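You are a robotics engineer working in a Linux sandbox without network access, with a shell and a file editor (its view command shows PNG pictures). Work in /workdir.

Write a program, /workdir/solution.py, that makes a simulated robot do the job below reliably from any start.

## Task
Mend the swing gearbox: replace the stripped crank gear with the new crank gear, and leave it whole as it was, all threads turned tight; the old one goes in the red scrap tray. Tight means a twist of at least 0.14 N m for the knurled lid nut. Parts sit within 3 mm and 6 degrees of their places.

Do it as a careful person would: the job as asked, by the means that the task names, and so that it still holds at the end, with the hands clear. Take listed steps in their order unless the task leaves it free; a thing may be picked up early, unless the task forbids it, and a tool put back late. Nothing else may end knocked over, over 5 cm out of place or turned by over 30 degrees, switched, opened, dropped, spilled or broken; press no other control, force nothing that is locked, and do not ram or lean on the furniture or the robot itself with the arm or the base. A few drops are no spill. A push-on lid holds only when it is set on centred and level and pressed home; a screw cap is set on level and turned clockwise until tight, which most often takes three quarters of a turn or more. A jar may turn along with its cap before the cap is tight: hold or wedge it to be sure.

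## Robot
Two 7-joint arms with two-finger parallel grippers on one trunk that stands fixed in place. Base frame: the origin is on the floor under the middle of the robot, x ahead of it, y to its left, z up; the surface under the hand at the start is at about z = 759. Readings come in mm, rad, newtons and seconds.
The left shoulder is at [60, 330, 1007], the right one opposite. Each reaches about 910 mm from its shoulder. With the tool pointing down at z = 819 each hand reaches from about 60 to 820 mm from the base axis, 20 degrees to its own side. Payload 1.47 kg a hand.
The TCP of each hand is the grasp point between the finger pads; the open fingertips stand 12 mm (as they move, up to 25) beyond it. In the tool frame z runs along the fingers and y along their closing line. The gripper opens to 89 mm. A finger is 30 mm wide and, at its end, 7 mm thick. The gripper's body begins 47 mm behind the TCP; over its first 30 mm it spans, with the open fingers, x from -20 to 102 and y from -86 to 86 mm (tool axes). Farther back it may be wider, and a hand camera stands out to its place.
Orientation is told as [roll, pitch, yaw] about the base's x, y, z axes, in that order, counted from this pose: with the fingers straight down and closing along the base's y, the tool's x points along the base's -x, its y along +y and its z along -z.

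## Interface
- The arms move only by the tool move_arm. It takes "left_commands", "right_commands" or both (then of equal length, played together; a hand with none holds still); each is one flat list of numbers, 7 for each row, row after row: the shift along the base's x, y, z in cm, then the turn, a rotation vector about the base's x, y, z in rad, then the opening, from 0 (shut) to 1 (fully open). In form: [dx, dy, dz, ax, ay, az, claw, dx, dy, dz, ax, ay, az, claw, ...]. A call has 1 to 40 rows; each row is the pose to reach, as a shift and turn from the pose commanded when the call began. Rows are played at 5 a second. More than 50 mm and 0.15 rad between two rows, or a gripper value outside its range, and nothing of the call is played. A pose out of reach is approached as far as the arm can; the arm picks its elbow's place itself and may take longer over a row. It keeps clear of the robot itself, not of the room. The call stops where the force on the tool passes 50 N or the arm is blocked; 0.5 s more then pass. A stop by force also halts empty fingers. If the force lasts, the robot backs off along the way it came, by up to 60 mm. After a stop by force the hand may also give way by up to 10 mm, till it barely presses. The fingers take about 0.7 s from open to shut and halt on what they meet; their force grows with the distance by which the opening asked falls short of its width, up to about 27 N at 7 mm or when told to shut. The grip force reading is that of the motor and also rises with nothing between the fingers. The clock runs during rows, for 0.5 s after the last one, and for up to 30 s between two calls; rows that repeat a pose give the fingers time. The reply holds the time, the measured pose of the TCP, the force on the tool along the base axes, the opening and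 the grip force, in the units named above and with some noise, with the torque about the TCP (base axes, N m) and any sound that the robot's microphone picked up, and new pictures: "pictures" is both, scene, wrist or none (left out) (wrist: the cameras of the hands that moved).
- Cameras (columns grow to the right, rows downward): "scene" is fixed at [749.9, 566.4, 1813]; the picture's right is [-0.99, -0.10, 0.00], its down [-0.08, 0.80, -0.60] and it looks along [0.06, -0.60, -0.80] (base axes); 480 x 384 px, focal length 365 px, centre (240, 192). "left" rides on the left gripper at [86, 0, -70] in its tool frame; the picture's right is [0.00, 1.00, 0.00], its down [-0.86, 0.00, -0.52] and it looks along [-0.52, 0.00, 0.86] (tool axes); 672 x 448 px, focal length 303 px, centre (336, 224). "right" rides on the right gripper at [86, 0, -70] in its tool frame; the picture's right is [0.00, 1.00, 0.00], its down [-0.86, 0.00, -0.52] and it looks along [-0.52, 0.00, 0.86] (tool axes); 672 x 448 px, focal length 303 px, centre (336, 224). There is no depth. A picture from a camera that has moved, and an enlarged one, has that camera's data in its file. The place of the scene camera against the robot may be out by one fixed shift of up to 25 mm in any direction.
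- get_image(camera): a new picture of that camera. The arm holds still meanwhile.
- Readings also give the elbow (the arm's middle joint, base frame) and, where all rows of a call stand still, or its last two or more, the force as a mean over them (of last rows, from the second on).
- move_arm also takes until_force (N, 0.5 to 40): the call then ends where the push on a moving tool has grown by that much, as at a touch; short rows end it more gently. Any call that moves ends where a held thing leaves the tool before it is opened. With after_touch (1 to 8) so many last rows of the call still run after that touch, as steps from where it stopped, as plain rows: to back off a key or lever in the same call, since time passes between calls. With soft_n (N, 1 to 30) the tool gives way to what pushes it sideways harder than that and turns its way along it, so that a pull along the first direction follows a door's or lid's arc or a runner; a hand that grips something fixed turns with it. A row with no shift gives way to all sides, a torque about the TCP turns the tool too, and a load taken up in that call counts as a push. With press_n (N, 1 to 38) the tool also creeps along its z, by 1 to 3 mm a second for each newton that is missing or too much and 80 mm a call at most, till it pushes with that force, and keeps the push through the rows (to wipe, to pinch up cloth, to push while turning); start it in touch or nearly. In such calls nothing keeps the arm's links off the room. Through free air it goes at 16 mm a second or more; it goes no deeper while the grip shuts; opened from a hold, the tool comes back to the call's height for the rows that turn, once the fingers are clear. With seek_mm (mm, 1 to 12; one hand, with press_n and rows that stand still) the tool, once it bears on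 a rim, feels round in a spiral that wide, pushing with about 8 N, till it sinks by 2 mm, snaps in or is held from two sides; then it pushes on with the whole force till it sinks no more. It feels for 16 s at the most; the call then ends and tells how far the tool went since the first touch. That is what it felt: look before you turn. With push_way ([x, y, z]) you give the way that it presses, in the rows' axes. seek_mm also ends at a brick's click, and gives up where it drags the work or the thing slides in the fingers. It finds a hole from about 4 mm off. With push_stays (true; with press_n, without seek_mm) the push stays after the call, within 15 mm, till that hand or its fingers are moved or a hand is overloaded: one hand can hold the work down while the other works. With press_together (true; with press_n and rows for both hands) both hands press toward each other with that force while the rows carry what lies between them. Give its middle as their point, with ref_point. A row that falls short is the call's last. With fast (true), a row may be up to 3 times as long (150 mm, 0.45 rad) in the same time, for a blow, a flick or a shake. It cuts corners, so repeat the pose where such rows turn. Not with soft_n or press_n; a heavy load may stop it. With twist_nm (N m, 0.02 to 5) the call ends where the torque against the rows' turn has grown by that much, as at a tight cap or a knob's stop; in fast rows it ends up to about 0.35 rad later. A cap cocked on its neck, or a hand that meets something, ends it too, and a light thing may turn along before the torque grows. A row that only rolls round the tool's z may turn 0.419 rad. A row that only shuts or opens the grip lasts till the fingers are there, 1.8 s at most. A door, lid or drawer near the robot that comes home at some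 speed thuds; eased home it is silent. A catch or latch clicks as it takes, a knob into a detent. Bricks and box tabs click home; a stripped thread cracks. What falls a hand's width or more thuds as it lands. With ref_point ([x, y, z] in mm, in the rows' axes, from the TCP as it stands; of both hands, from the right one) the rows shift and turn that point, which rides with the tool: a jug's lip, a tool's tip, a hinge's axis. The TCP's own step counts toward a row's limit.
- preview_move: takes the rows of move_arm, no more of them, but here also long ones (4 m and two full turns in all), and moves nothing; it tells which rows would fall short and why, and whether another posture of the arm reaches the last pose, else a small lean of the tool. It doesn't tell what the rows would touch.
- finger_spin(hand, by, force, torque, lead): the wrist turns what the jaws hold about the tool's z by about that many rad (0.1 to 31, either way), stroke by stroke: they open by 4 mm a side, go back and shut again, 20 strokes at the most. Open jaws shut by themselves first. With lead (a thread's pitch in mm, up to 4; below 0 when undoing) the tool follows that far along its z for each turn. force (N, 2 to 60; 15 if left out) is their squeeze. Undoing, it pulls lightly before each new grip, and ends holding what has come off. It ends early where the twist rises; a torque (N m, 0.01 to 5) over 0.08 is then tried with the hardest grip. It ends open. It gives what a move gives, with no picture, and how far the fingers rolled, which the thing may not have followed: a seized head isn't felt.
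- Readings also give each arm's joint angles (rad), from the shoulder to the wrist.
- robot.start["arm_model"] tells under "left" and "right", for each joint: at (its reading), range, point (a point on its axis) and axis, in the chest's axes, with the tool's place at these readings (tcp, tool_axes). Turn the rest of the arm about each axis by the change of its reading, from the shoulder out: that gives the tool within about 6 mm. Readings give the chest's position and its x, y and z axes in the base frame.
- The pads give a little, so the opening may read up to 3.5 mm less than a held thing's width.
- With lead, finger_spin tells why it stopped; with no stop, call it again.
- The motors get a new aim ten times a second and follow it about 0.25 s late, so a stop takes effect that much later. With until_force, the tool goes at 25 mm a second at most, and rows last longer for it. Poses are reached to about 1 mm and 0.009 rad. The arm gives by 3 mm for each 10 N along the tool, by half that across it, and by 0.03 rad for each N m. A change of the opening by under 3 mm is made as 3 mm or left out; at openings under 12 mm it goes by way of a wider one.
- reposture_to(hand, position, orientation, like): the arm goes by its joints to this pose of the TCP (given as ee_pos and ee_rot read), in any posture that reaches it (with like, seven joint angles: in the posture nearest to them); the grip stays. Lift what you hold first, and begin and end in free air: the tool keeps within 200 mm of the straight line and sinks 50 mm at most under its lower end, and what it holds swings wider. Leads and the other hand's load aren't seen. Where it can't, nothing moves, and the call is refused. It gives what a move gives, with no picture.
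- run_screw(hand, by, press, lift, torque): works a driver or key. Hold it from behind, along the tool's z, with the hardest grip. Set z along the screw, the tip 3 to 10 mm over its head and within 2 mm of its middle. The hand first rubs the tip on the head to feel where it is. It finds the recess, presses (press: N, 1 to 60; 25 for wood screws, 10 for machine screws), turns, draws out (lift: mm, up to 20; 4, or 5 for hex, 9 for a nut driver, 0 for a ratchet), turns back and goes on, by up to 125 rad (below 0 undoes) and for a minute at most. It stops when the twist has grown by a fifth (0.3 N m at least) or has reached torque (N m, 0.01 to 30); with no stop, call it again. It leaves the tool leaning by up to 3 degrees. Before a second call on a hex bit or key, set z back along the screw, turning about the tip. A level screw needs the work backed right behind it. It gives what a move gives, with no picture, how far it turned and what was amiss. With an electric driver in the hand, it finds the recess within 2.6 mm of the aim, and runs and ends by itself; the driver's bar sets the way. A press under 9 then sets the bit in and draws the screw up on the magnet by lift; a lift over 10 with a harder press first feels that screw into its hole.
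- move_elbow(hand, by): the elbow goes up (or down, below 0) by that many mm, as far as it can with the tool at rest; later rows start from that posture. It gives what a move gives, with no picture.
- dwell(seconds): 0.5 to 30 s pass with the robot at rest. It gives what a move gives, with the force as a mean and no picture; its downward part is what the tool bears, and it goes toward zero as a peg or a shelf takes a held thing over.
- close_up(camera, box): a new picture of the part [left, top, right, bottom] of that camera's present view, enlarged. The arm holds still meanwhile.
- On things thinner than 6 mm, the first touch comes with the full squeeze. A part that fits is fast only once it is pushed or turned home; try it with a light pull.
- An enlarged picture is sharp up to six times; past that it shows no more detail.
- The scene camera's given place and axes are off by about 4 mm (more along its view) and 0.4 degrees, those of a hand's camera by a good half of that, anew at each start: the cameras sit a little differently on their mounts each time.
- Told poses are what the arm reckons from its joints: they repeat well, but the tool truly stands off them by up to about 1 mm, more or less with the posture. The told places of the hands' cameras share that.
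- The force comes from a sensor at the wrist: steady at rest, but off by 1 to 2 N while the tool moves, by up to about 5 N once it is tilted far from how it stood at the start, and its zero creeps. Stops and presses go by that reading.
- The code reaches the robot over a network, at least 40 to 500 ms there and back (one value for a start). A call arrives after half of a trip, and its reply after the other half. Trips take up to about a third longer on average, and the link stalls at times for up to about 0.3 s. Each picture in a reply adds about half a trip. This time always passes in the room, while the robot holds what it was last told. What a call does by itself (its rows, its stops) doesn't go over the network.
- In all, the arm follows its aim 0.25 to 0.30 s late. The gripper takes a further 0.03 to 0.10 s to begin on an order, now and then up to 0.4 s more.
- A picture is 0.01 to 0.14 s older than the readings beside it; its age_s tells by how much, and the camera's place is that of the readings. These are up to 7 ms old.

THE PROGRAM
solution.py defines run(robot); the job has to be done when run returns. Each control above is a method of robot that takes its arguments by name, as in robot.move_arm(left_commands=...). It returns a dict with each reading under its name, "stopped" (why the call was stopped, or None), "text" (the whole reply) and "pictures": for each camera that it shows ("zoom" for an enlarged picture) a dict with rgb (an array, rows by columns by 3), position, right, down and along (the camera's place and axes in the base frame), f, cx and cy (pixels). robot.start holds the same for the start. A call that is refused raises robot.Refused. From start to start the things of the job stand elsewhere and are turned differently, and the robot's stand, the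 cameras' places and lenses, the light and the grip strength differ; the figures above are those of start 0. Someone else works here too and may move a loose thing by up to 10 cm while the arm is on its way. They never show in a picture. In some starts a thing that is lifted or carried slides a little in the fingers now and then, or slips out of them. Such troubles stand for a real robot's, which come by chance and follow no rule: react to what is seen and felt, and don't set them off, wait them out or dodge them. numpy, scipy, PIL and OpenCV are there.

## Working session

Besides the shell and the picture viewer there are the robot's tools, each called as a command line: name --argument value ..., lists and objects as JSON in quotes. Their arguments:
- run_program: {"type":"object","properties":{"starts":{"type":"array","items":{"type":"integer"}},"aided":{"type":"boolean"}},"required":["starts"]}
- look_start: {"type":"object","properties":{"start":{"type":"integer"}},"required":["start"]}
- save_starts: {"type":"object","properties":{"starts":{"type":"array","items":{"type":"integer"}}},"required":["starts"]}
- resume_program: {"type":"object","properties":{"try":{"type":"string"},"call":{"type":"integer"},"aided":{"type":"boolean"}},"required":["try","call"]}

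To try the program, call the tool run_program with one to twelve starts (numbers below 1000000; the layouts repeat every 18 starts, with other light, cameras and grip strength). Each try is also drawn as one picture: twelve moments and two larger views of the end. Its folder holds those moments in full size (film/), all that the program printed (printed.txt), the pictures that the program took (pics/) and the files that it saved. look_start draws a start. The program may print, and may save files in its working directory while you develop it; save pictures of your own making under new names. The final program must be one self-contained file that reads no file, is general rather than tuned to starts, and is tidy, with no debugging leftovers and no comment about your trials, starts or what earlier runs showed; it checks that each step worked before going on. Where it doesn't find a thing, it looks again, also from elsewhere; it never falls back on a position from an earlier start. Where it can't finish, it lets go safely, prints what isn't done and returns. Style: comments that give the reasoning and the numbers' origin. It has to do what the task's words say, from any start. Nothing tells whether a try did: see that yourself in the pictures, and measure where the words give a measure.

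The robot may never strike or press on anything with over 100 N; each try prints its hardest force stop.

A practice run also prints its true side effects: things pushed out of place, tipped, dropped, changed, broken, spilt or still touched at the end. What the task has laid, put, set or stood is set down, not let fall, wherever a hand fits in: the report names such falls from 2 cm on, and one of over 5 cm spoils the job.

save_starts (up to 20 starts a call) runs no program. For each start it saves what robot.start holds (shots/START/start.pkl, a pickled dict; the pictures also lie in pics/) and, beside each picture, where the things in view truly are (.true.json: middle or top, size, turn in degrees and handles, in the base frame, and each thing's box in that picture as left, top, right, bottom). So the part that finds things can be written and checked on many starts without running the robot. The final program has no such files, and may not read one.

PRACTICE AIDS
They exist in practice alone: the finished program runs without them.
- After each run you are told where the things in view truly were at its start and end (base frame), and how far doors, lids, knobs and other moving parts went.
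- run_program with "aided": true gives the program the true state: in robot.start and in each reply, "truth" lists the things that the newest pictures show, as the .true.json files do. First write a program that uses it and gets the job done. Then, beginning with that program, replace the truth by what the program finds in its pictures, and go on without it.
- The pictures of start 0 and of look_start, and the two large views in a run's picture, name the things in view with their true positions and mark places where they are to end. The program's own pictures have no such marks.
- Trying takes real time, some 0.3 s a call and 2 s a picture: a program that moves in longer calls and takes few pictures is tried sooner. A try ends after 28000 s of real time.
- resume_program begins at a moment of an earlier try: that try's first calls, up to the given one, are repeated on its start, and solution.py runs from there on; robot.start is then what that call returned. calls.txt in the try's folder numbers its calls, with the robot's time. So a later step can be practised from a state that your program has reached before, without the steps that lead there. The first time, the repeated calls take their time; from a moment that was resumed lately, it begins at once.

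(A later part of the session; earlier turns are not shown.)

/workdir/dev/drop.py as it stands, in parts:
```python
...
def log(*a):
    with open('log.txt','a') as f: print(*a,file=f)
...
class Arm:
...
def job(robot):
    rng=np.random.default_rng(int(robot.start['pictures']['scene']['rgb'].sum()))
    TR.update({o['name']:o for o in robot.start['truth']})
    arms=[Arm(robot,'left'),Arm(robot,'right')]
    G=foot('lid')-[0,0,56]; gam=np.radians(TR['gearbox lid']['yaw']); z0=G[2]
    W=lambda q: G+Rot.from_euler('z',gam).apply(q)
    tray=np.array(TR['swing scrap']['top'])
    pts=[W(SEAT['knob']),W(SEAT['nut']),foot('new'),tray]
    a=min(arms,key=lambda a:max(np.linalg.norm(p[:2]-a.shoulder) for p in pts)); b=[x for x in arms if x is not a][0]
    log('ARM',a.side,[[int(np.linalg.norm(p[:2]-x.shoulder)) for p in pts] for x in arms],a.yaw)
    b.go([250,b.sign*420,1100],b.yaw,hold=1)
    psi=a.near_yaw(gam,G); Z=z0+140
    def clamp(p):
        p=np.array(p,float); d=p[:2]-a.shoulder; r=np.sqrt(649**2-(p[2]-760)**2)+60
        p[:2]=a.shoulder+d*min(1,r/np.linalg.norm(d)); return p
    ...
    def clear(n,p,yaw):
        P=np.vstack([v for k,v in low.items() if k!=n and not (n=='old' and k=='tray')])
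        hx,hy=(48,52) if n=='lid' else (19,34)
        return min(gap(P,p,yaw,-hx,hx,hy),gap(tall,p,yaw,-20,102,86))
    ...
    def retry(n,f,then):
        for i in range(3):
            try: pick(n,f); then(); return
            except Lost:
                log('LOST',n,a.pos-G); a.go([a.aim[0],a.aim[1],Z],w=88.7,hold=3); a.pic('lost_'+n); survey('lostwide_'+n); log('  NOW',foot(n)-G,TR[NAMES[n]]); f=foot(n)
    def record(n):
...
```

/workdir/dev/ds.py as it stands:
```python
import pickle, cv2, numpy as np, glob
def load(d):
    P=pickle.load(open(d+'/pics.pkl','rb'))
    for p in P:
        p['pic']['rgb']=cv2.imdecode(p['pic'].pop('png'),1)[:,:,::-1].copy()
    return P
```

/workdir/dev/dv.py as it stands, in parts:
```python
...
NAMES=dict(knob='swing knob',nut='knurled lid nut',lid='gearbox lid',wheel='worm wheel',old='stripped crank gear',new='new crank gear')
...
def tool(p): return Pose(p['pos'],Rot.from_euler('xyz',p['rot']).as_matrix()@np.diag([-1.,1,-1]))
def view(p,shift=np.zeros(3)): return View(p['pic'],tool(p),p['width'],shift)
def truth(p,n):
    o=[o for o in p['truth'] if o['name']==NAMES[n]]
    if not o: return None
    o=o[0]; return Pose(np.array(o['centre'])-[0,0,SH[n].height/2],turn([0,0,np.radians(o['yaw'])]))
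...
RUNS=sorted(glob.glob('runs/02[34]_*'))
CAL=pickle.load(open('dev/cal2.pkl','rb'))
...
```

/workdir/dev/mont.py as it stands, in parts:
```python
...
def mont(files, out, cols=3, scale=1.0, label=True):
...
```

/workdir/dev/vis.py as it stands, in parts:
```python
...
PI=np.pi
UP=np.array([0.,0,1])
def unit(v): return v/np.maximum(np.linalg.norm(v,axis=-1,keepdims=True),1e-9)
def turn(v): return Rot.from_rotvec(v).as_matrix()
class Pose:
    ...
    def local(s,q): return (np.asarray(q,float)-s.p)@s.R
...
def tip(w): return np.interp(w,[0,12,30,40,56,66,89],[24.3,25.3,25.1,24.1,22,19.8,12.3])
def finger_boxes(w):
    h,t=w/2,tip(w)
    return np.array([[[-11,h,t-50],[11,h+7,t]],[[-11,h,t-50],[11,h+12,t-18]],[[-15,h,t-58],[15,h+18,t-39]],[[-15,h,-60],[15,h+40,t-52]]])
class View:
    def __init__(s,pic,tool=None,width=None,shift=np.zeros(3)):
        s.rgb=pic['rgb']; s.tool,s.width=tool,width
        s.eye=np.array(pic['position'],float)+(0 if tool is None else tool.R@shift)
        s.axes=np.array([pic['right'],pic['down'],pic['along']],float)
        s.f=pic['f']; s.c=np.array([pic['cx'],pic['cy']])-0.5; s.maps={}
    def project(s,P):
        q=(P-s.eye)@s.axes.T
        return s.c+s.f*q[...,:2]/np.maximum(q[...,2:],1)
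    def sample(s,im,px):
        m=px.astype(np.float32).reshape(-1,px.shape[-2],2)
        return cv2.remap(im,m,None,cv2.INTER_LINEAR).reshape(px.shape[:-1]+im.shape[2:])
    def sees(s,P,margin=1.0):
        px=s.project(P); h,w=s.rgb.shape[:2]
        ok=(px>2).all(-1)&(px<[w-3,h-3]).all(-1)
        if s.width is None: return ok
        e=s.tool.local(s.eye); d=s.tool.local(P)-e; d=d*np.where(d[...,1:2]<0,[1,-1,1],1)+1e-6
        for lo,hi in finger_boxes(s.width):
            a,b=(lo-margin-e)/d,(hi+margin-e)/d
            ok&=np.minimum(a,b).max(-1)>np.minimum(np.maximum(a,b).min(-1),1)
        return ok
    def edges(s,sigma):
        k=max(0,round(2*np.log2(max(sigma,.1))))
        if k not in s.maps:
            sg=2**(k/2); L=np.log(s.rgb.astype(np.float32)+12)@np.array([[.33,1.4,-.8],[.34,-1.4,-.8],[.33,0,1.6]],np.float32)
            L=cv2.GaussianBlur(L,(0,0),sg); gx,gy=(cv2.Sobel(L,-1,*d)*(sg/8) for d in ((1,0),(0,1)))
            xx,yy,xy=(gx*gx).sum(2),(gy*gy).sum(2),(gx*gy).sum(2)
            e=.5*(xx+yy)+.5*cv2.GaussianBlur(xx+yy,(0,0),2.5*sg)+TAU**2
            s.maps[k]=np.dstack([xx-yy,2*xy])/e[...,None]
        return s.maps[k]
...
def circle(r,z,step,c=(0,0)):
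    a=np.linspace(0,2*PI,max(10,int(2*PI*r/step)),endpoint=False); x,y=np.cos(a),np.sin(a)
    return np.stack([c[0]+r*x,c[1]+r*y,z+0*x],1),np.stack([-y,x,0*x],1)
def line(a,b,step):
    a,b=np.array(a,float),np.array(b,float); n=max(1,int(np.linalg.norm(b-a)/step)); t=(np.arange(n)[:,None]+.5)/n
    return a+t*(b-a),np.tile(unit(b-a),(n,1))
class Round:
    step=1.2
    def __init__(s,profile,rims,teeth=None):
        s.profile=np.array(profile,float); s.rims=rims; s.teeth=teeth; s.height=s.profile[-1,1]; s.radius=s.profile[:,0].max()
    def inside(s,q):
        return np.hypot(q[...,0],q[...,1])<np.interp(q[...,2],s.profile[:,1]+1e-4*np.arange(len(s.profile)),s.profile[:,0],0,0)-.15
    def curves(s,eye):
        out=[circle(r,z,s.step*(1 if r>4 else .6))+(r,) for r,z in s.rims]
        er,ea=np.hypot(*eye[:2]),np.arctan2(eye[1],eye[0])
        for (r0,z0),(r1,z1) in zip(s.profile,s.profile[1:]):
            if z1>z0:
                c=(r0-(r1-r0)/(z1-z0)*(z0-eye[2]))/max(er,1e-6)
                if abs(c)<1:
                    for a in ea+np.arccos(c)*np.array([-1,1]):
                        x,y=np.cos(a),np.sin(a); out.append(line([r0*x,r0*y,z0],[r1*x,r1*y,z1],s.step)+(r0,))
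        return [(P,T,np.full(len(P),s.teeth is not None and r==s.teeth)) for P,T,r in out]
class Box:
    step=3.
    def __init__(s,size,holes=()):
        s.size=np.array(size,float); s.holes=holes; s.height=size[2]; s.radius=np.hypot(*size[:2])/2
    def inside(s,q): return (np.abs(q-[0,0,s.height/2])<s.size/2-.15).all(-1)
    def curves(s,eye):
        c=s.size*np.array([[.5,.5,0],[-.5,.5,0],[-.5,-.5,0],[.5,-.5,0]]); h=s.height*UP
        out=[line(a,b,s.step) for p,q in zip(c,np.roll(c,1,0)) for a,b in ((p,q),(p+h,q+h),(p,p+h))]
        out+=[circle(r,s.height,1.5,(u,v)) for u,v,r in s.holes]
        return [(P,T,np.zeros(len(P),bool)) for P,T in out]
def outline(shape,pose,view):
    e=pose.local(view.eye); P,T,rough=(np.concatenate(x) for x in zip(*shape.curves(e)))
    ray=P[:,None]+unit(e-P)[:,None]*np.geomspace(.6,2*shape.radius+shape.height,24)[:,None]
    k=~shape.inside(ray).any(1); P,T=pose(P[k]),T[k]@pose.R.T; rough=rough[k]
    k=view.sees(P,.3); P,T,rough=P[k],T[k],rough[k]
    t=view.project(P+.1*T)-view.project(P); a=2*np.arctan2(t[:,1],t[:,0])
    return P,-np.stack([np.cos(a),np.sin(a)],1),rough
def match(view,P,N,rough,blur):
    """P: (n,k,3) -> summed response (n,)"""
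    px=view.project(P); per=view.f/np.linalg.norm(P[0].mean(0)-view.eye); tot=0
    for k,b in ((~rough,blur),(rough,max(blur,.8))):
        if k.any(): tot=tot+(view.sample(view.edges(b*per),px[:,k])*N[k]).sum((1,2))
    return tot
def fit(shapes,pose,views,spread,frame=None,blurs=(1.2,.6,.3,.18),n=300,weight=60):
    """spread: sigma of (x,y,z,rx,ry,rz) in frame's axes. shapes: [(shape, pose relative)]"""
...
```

View /workdir/v/a.png

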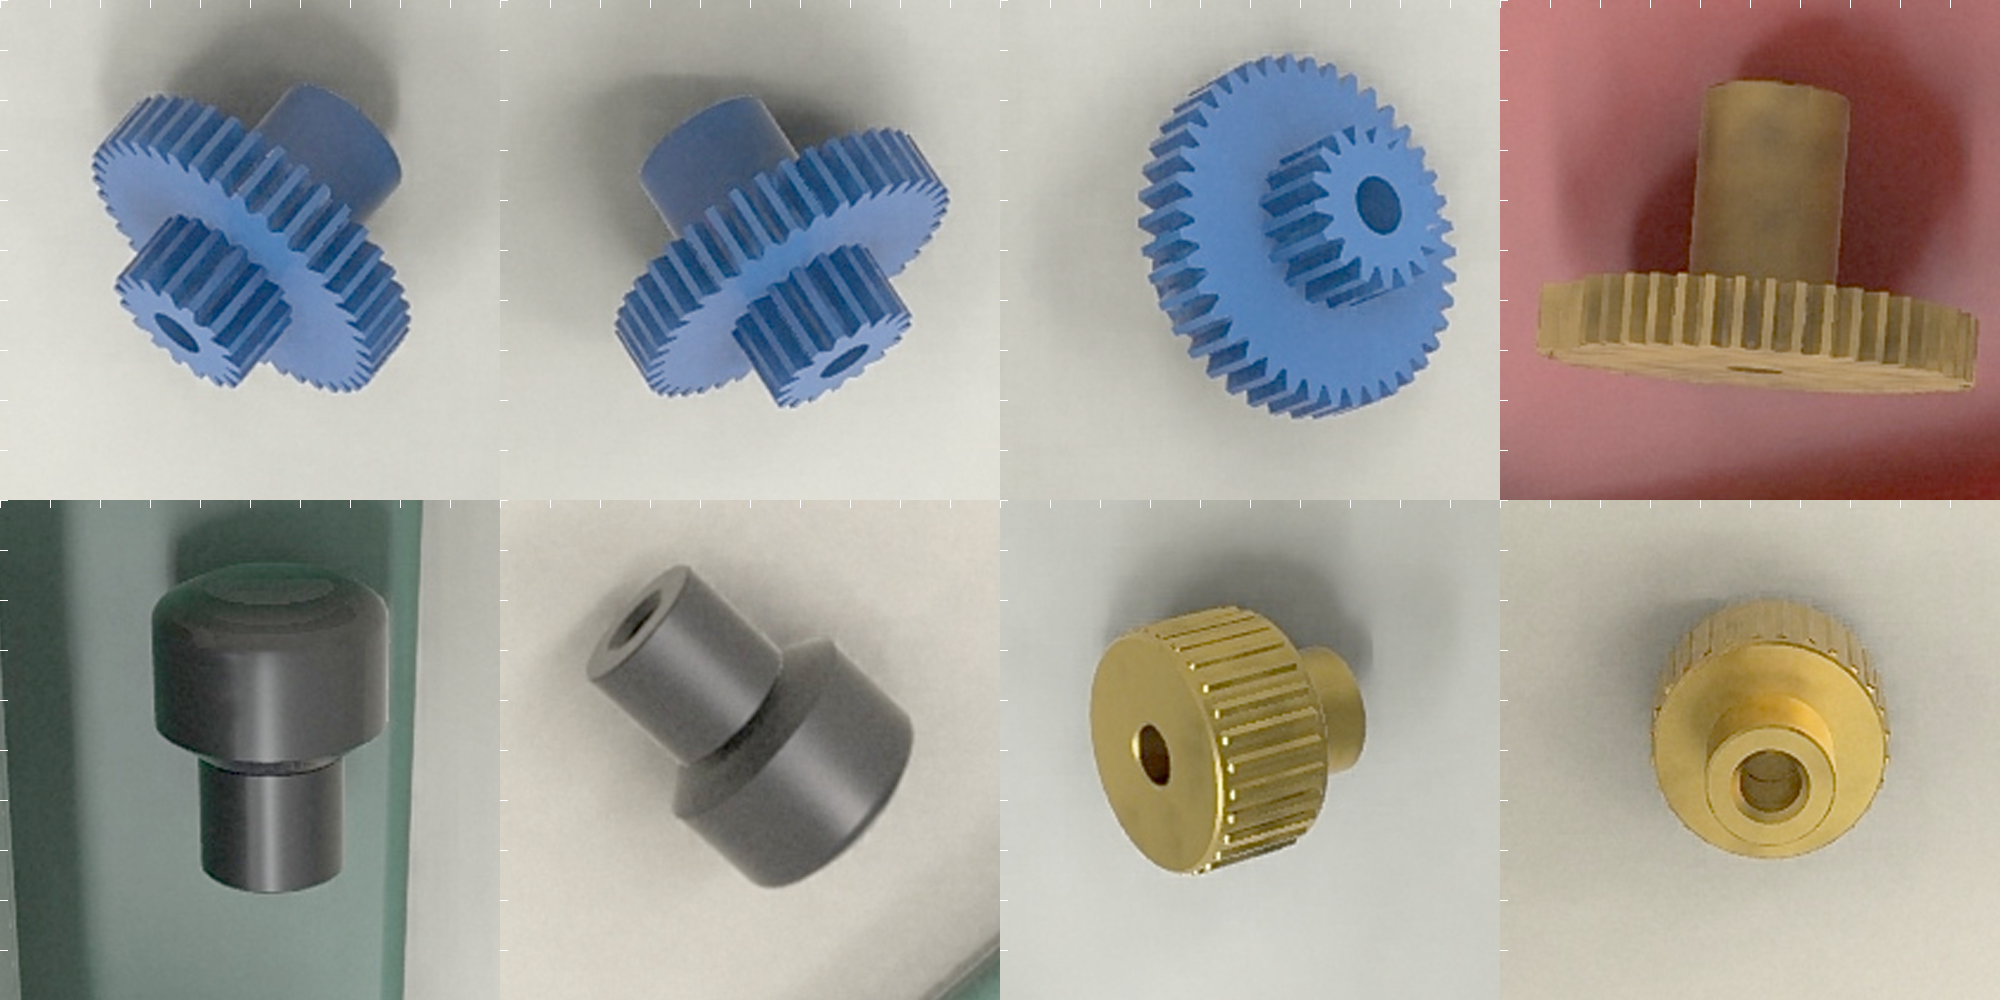

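```bash
cd /workdir && python - <<'E'
s=open('dev/vis.py').read()
a=s.index('def finger_boxes'); b=s.index('class View')
s=s[:a]+'''def finger_boxes(w):
    h,t=w/2,tip(w)
    return np.array([[[-14,h,t-50],[14,h+9,t]],[[-10,h,t-50],[10,h+12.5,t-18]],[[-15,h,t-58],[15,h+20,t-39]],[[-15,h,-60],[15,h+42,t-52]]])
'''+s[b:]
a=s.index('class Round')
s=s[:a]+'''class Round:
    step=1.2
    def __init__(s,profile,rims,teeth=()):
        s.profile=np.array(profile,float); s.rims=rims; s.teeth=teeth; s.height=s.profile[-1,1]; s.radius=s.profile[:,0].max()
    def inside(s,q):
        return np.hypot(q[...,0],q[...,1])<np.interp(q[...,2],s.profile[:,1]+1e-4*np.arange(len(s.profile)),s.profile[:,0],0,0)-.15
    def curves(s,eye):
        out=[circle(r,z,s.step*(1 if r>4 else .6))+(r,) for r,z in s.rims]
        er,ea=np.hypot(*eye[:2]),np.arctan2(eye[1],eye[0])
        ring=np.vstack([[0,0],s.profile,[0,s.height]]); before=None
        for (r0,z0),(r1,z1) in zip(ring,ring[1:]):
            half=np.arccos(np.clip((r0*(z1-z0)+(r1-r0)*(eye[2]-z0))/max(er*(z1-z0),1e-6),-1,1))
            if 0<half<PI:
                for a in (ea-half,ea+half):
                    x,y=np.cos(a),np.sin(a); out.append(line([r0*x,r0*y,z0],[r1*x,r1*y,z1],s.step)+(r0,))
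            if r0>0 and (r0,z0) not in s.rims:
                P,T=circle(r0,z0,s.step); away=np.arccos(np.clip(P[:,:2]@eye[:2]/r0/max(er,1e-6),-1,1)); k=(away<half)!=(away<before)
                out.append((P[k],T[k],r0))
            before=half
        return [(P,T,np.full(len(P),r in s.teeth)) for P,T,r in out]
class Box:
    step=3.
    def __init__(s,size,holes=()):
        s.size=np.array(size,float); s.holes=holes; s.height=size[2]; s.radius=np.hypot(*size[:2])/2
    def inside(s,q):
        q=np.abs(q-[0,0,s.height/2]), q[...,2]
        return (q[0]<s.size/2-.15).all(-1)&~((q[0][...,:2]<s.size[:2]/2-2.4).all(-1)&(q[1]<s.height-2.8))
    def curves(s,eye):
        signs=np.array([[1,1,0],[-1,1,0],[-1,-1,0],[1,-1,0]]); c=signs*s.size/2; h=s.height*UP
        out=[line(a,b,s.step) for p,q in zip(c,np.roll(c,1,0)) for a,b in ((p,q),(p+h,q+h),(p,p+h))]
        out+=[circle(r,s.height-(3 if eye[2]<0 else 0),1.5,(u,v)) for u,v,r in s.holes]
        return [(P,T,np.zeros(len(P),bool)) for P,T in out]
def outline(shape,pose,view):
    e=pose.local(view.eye); P,T,rough=(np.concatenate(x) for x in zip(*shape.curves(e)))
    ray=P[:,None]+unit(e-P)[:,None]*np.geomspace(.6,2*shape.radius+shape.height,24)[:,None]
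    k=~shape.inside(ray).any(1); P,T=pose(P[k]),T[k]@pose.R.T; rough=rough[k]
    k=view.sees(P,.3); P,T,rough=P[k],T[k],rough[k]
    t=view.project(P+.1*T)-view.project(P); a=2*np.arctan2(t[:,1],t[:,0])
    return P,-np.stack([np.cos(a),np.sin(a)],1),rough
def match(view,P,N,rough,blur):
    """P: (n,k,3) -> summed response (n,)"""
    px=view.project(P); per=view.f/np.linalg.norm(P[len(P)//2].mean(0)-view.eye); tot=0
    for k,b in ((~rough,blur),(rough,max(blur,.8))):
        if k.any(): tot=tot+(view.sample(view.edges(b*per),px[:,k])*N[k]).sum((1,2))
    return tot
def refine(shape,pose,views,spread,frame=np.eye(3),blurs=(.8,.4,.2),start=None,n=200,weight=60):
    spread=np.array(spread,float); free=spread>0; m=free.sum()
    mid=pose(UP*shape.height/2); rng=np.random.default_rng(0)
    def moves(x):
        d=np.zeros((len(x),6)); d[:,free]=x*spread[free]
        R=turn(d[:,3:]@frame.T); return R,mid+d[:,:3]@frame.T-R@mid
    x=np.zeros(m) if start is None else start; C=np.zeros((m,m)); size=np.array([1,1,1]+[.7*shape.radius+5]*3)[free]*spread[free]
    for i,blur in enumerate(blurs):
        R,t=moves(x[None]); now=Pose(t[0],R[0]); data=[]
        for v in views:
            P,N,r=outline(shape,now*pose,v)
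            if len(P): data.append((v,now.local(P),N,r))
        count=sum(len(d[1]) for d in data)
        if count<20: return pose,0.
        C=C+np.diag(np.minimum(1.5*blur/size,1)**2)
        for j in range(5):
            X=x+rng.standard_normal((n,m))@np.linalg.cholesky(C).T; X[0]=x
            R,t=moves(X)
            sc=sum(match(v,P@R.transpose(0,2,1)+t[:,None],N,r,blur) for v,P,N,r in data)/count
            best=np.argsort(-(weight*sc-.5*(X**2).sum(1)))[:n//10]; w=np.log(len(best)+1)-np.log(np.arange(len(best))+1); w/=w.sum()
            D=X[best]-x; C=(D.T*w)@D+1e-9*np.eye(m); x=w@X[best]
    R,t=moves(x[None]); return Pose(t[0],R[0])*pose,float(sc[best[0]])
def make(n,g):
    if n=='knob':
        rs,zs,zc,r,zt,r2,z2,r3=g; return Round([(rs,0),(rs,zs),(r,zc),(r,zt),(r2,z2),(r3,28)],[(rs,0),(2.7,0)])
    if n=='nut':
        rn,zn,r,rb,rk=g; return Round([(rn,0),(rn,zn),(rk,zn),(r,20)],[(rn,0),(rk,zn),(r,20),(rb,20),(rb,0)])
    if n=='wheel':
        rp,zp,rd,zd,rh,rb=g; return Round([(rp,0),(rp,zp),(rd,zp),(rd,zd),(rh,zd),(rh,26)],[(rp,0),(rd,zp),(rd,zd),(rh,zd),(rh,26),(rb,26),(rb,0)],(rp,rd))
    rd,zd,rh,rb=g; return Round([(rd,0),(rd,zd),(rh,zd),(rh,26)],[(rd,0),(rd,zd),(rh,zd),(rh,26),(rb,26),(rb,0)],(rd,))
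G0=dict(knob=[6.5,12,15,11,24.5,9,27,5],nut=[5.5,7,10.5,2.8,10.7],wheel=[7,8,16,14,6.6,2.8],old=[19.7,6,6.6,2.8],new=[19.7,6,6.6,2.8])
SH={n:make(n,g) for n,g in G0.items()}; SH['lid']=Box([96,56,16],[(-37,0,3.2),(21,-2,3.2)])
'''
open('dev/vis.py','w').write(s)
E
cat > /tmp/f.py <<'E'
import sys; sys.path.insert(0,'dev')
from dv import *
from scipy.optimize import minimize
import vis
D={n:[] for n in G0}
for d in ['runs/024_start8','runs/024_start10','runs/023_start0','runs/024_start11','runs/023_start6','runs/024_start12']:
    P=load(d)
    for i,p in enumerate(P):
        k,_,n=p['tag'].partition('_')
        if n in D and k in('look','near','carry') and truth(p,n) is not None:
            if n=='wheel' and truth(p,n).p[2]>790 and k!='carry': continue
            D[n].append((view(p,CAL[d]),truth(p,n),k))
    del P
for n in D:
    g=np.array(G0[n],float); S=D[n][::2] if len(D[n])>24 else D[n]
    for it in range(3):
        sh=make(n,g); F=[refine(sh,t,[v],[1.5,1.5,.25,0,0,0],weight=30) for v,t,k in S]
        err=np.array([(q.p-t.p)@v.tool.R for (q,s),(v,t,k) in zip(F,S)]); print(n,g,'score',np.mean([s for q,s in F]).round(2),'err',err.mean(0),err.std(0))
        if it==2: break
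        for j in range(len(g)):
            if (n,j) in(('wheel',0),('knob',1)): continue
            xs=g[j]+np.array([-1,-.6,-.3,-.15,0,.15,.3,.6,1])*(1.5 if it==0 else .7); sc=[]
            for x in xs:
                h=g.copy(); h[j]=x; sh=make(n,h); t=0
                for (q,s),(v,_,k) in zip(F,S):
                    P,N,r=outline(sh,q,v); t+=match(v,P[None],N,r,.25)[0]/len(P)
                sc.append(t)
            g[j]=xs[np.argmax(sc)]
    for v,_,_ in S: v.maps.clear()
E
time python /tmp/f.py
```

```text
knob [ 6.5 12.  15.  11.  24.5  9.  27.   5. ] score 0.78 err [-0.53  0.01 -0.14] [0.43 0.54 0.08]
knob [ 6.95 12.   15.   11.   24.95  9.9  27.    3.5 ] score 1.12 err [-0.52  0.01 -0.02] [0.55 0.44 0.15]
knob [ 6.95 12.   15.   11.   25.37  9.9  27.    2.8 ] score 1.12 err [-0.53  0.01  0.01] [0.55 0.44 0.14]
nut [ 5.5  7.  10.5  2.8 10.7] score 0.94 err [-0.05 -0.11 -0.18] [0.59 0.4  0.06]
nut [ 5.95  7.45 10.72  3.02 10.92] score 1.14 err [-0.31 -0.11 -0.05] [0.6  0.43 0.06]
nut [ 6.06  7.56 10.72  3.02 11.03] score 1.14 err [-0.33 -0.11 -0.03] [0.61 0.43 0.05]
wheel [ 7.   8.  16.  14.   6.6  2.8] score 0.93 err [-0.05  0.19 -0.09] [0.49 0.42 0.04]
wheel [ 7.    7.78 16.45 13.55  6.6   2.8 ] score 0.97 err [-0.16  0.17 -0.05] [0.53 0.43 0.03]
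wheel [ 7.    8.2  16.55 13.45  6.6   2.9 ] score 0.99 err [-0.21  0.18 -0.04] [0.54 0.43 0.03]
old [19.7  6.   6.6  2.8] score 0.81 err [-0.01  0.29 -0.11] [0.47 0.42 0.05]
old [20.15  5.78  6.82  2.8 ] score 0.89 err [-0.27  0.28 -0.02] [0.48 0.44 0.04]
old [20.15  5.78  6.82  2.9 ] score 0.89 err [-0.28  0.26 -0.02] [0.49 0.43 0.05]
new [19.7  6.   6.6  2.8] score 0.73 err [-0.27  0.08 -0.02] [0.43 0.33 0.09]
new [19.25  5.55  6.82  3.02] score 0.84 err [-0.41 -0.02 -0.03] [0.5  0.33 0.06]
new [19.25  5.55  6.82  2.92] score 0.84 err [-0.39 -0.02 -0.04] [0.5  0.33 0.07]
real	0m27.306s
user	0m26.538s
sys	0m0.725s
```

```bash
cd /workdir && sed -i 's/^G0=.*/G0=dict(knob=[7,12,15,11,25.4,9.9,27,3],nut=[6,7.5,10.75,2.95,11],wheel=[7,8,16.5,13.6,6.7,2.9],old=[19.9,5.8,6.8,2.9],new=[19.5,5.7,6.8,2.9])/' dev/vis.py && cat > /tmp/m.py <<'E'
import sys; sys.path.insert(0,'dev')
from dv import *
ims=[];S={}
for d in RUNS:
    P=load(d); W=[p for p in P if p['tag'].startswith(('wide','lostwide'))]; p=W[0]; v=view(p,CAL[d])
    C=[p for p in P if p['tag']=='calib']; L=truth(C[0],'lid'); G=Pose(L.p-[0,0,56],L.R)
    u,w=np.meshgrid(np.arange(-200,200,10.),np.arange(-130,250,10.)); B=G(np.stack([u,w,0*u],-1).reshape(-1,3)); B=B[v.sees(B)]
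    rgb=cv2.GaussianBlur(v.rgb.astype('f4'),(0,0),1)
    bench=np.median(v.sample(rgb,v.project(B)[None])[0],0)
    Lg=np.log((rgb+6)/(bench+6)); F=np.dstack([Lg.mean(2),Lg[...,0]-Lg[...,1],Lg[...,2]-Lg[...,1]]).astype('f4')
    def add(n,Q): Q=Q[v.sees(Q)]; len(Q) and S.setdefault(n,[]).append(v.sample(F,v.project(Q)[None])[0])
    add('bench',B)
    for n in NAMES:
        t=truth(p,n)
        if t is None or (t.p[2]>770 and n!='lid'): continue
        add(n,t(circle(*dict(knob=(7,22),nut=(7,18),lid=(18,16),wheel=(10,13),old=(13,6),new=(13,6))[n],1)[0]))
    add('plate',G(line([-55,50,8],[40,50,8],2)[0]))
    t=[o for o in p['truth'] if o['name']=='swing scrap']
    if t: add('tray',circle(33,0,3)[0]+t[0]['top'])
    if d[-2:] in('t3','t7','13','23','t9','t1'):
        ims.append(np.clip(128+np.dstack([F[...,2]*600,F[...,0]*100,F[...,1]*600]),0,255).astype('u1')); cv2.putText(ims[-1],d[5:]+str(bench),(4,22),0,0.7,(255,0,255),2)
    print(d[5:],bench,*[(n,np.median(S[n][-1],0).round(2)) for n in('new','lid')])
for n,L in S.items():
    A=np.vstack(L); print(n,*np.percentile(A,[2,15,50,85,98],axis=0).T.round(2))
mont(ims,'v/a.png',3,1)
E
python /tmp/m.py | sed 's/array//g; s/, dtype=float32//g'
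```

```text
023_start0 [186.29 179.44 162.95] ('new', ([ 0.04, -0.02,  0.04])) ('lid', ([ 0.15, -0.04,  0.08]))
023_start1 [182.4  181.78 173.7 ] ('new', ([ 0.06, -0.01,  0.03])) ('lid', ([-0.  , -0.03,  0.07]))
023_start3 [196.23 193.42 180.6 ] ('new', ([ 0.16, -0.02,  0.04])) ('lid', ([ 0.26, -0.03,  0.08]))
023_start4 [156.07 150.1  136.67] ('new', ([ 0.14, -0.02,  0.04])) ('lid', ([-0.1 , -0.04,  0.1 ]))
023_start6 [186.92 186.13 176.12] ('new', ([ 0.17, -0.01,  0.04])) ('lid', ([ 0.13, -0.03,  0.09]))
023_start7 [203.72 207.07 192.6 ] ('new', ([ 0.02, -0.01,  0.04])) ('lid', ([ 0.19, -0.02,  0.08]))
024_start10 [195.01 182.27 166.06] ('new', ([ 0.05, -0.01,  0.03])) ('lid', ([-0.12, -0.04,  0.07]))
024_start11 [170.93 162.87 148.45] ('new', ([ 0.14, -0.01,  0.03])) ('lid', ([ 0.01, -0.04,  0.08]))
024_start12 [191.02 169.93 147.41] ('new', ([ 0.03, -0.01,  0.03])) ('lid', ([-0.19, -0.04,  0.1 ]))
024_start13 [134.11 132.18 119.93] ('new', ([ 0.1 , -0.02,  0.05])) ('lid', ([ 0.22, -0.03,  0.09]))
024_start14 [175.78 173.16 158.53] ('new', ([ 0.03, -0.01,  0.04])) ('lid', ([ 0.1 , -0.04,  0.09]))
024_start15 [183.29 177.33 159.66] ('new', ([ 0.01, -0.01,  0.04])) ('lid', ([ 0.08, -0.03,  0.09]))
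024_start16 [181.31 171.27 153.18] ('new', ([ 0.16, -0.02,  0.04])) ('lid', ([ 0.17, -0.04,  0.08]))
024_start17 [178.46 175.59 165.66] ('new', ([ 0.12, -0.02,  0.05])) ('lid', ([-0.13, -0.03,  0.1 ]))
024_start20 [196.72 181.93 162.85] ('new', ([ 0.09, -0.03,  0.05])) ('lid', ([ 0.17, -0.04,  0.09]))
024_start23 [148.17 146.18 134.16] ('new', ([ 0.11, -0.02,  0.05])) ('lid', ([-0.43, -0.01,  0.07]))
024_start8 [182.68 172.82 149.51] ('new', ([ 0.09, -0.01,  0.04])) ('lid', ([ 0.11, -0.03,  0.08]))
024_start9 [178.18 171.14 146.07] ('new', ([ 0.04, -0.01,  0.04])) ('lid', ([-0.08, -0.04,  0.08]))
bench [-1.46 -0.62  0.    0.11  0.21] [-0.28 -0.03 -0.    0.01  0.86] [-0.24 -0.02 -0.    0.03  0.1 ]
knob [-1.5  -1.4  -1.06 -0.65 -0.09] [-0.04 -0.03 -0.02  0.    0.04] [-0.03  0.01  0.05  0.08  0.1 ]
nut [-0.81 -0.53 -0.35 -0.01  0.12] [0.07 0.13 0.18 0.2  0.23] [-0.79 -0.71 -0.64 -0.54 -0.38]
lid [-0.44 -0.17  0.07  0.19  0.27] [-0.04 -0.04 -0.03 -0.03 -0.01] [0.06 0.07 0.08 0.1  0.11]
wheel [-0.86 -0.74 -0.58 -0.47 -0.4 ] [-0.48 -0.39 -0.3  -0.27 -0.23] [0.43 0.46 0.49 0.55 0.59]
old [-0.91 -0.78 -0.64 -0.53 -0.4 ] [0.21 0.23 0.24 0.26 0.28] [-0.45 -0.38 -0.34 -0.31 -0.27]
new [-0.15 -0.05  0.07  0.16  0.21] [-0.03 -0.02 -0.02 -0.01 -0.01] [0.02 0.03 0.04 0.05 0.05]
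plate [-0.96 -0.83 -0.71 -0.64 -0.59] [-0.32 -0.29 -0.25 -0.23 -0.2 ] [-0.05 -0.04 -0.02 -0.01  0.  ]
tray [-1.1  -0.87 -0.73 -0.62 -0.54] [0.62 0.66 0.74 0.85 0.94] [0.   0.02 0.04 0.06 0.07]
```

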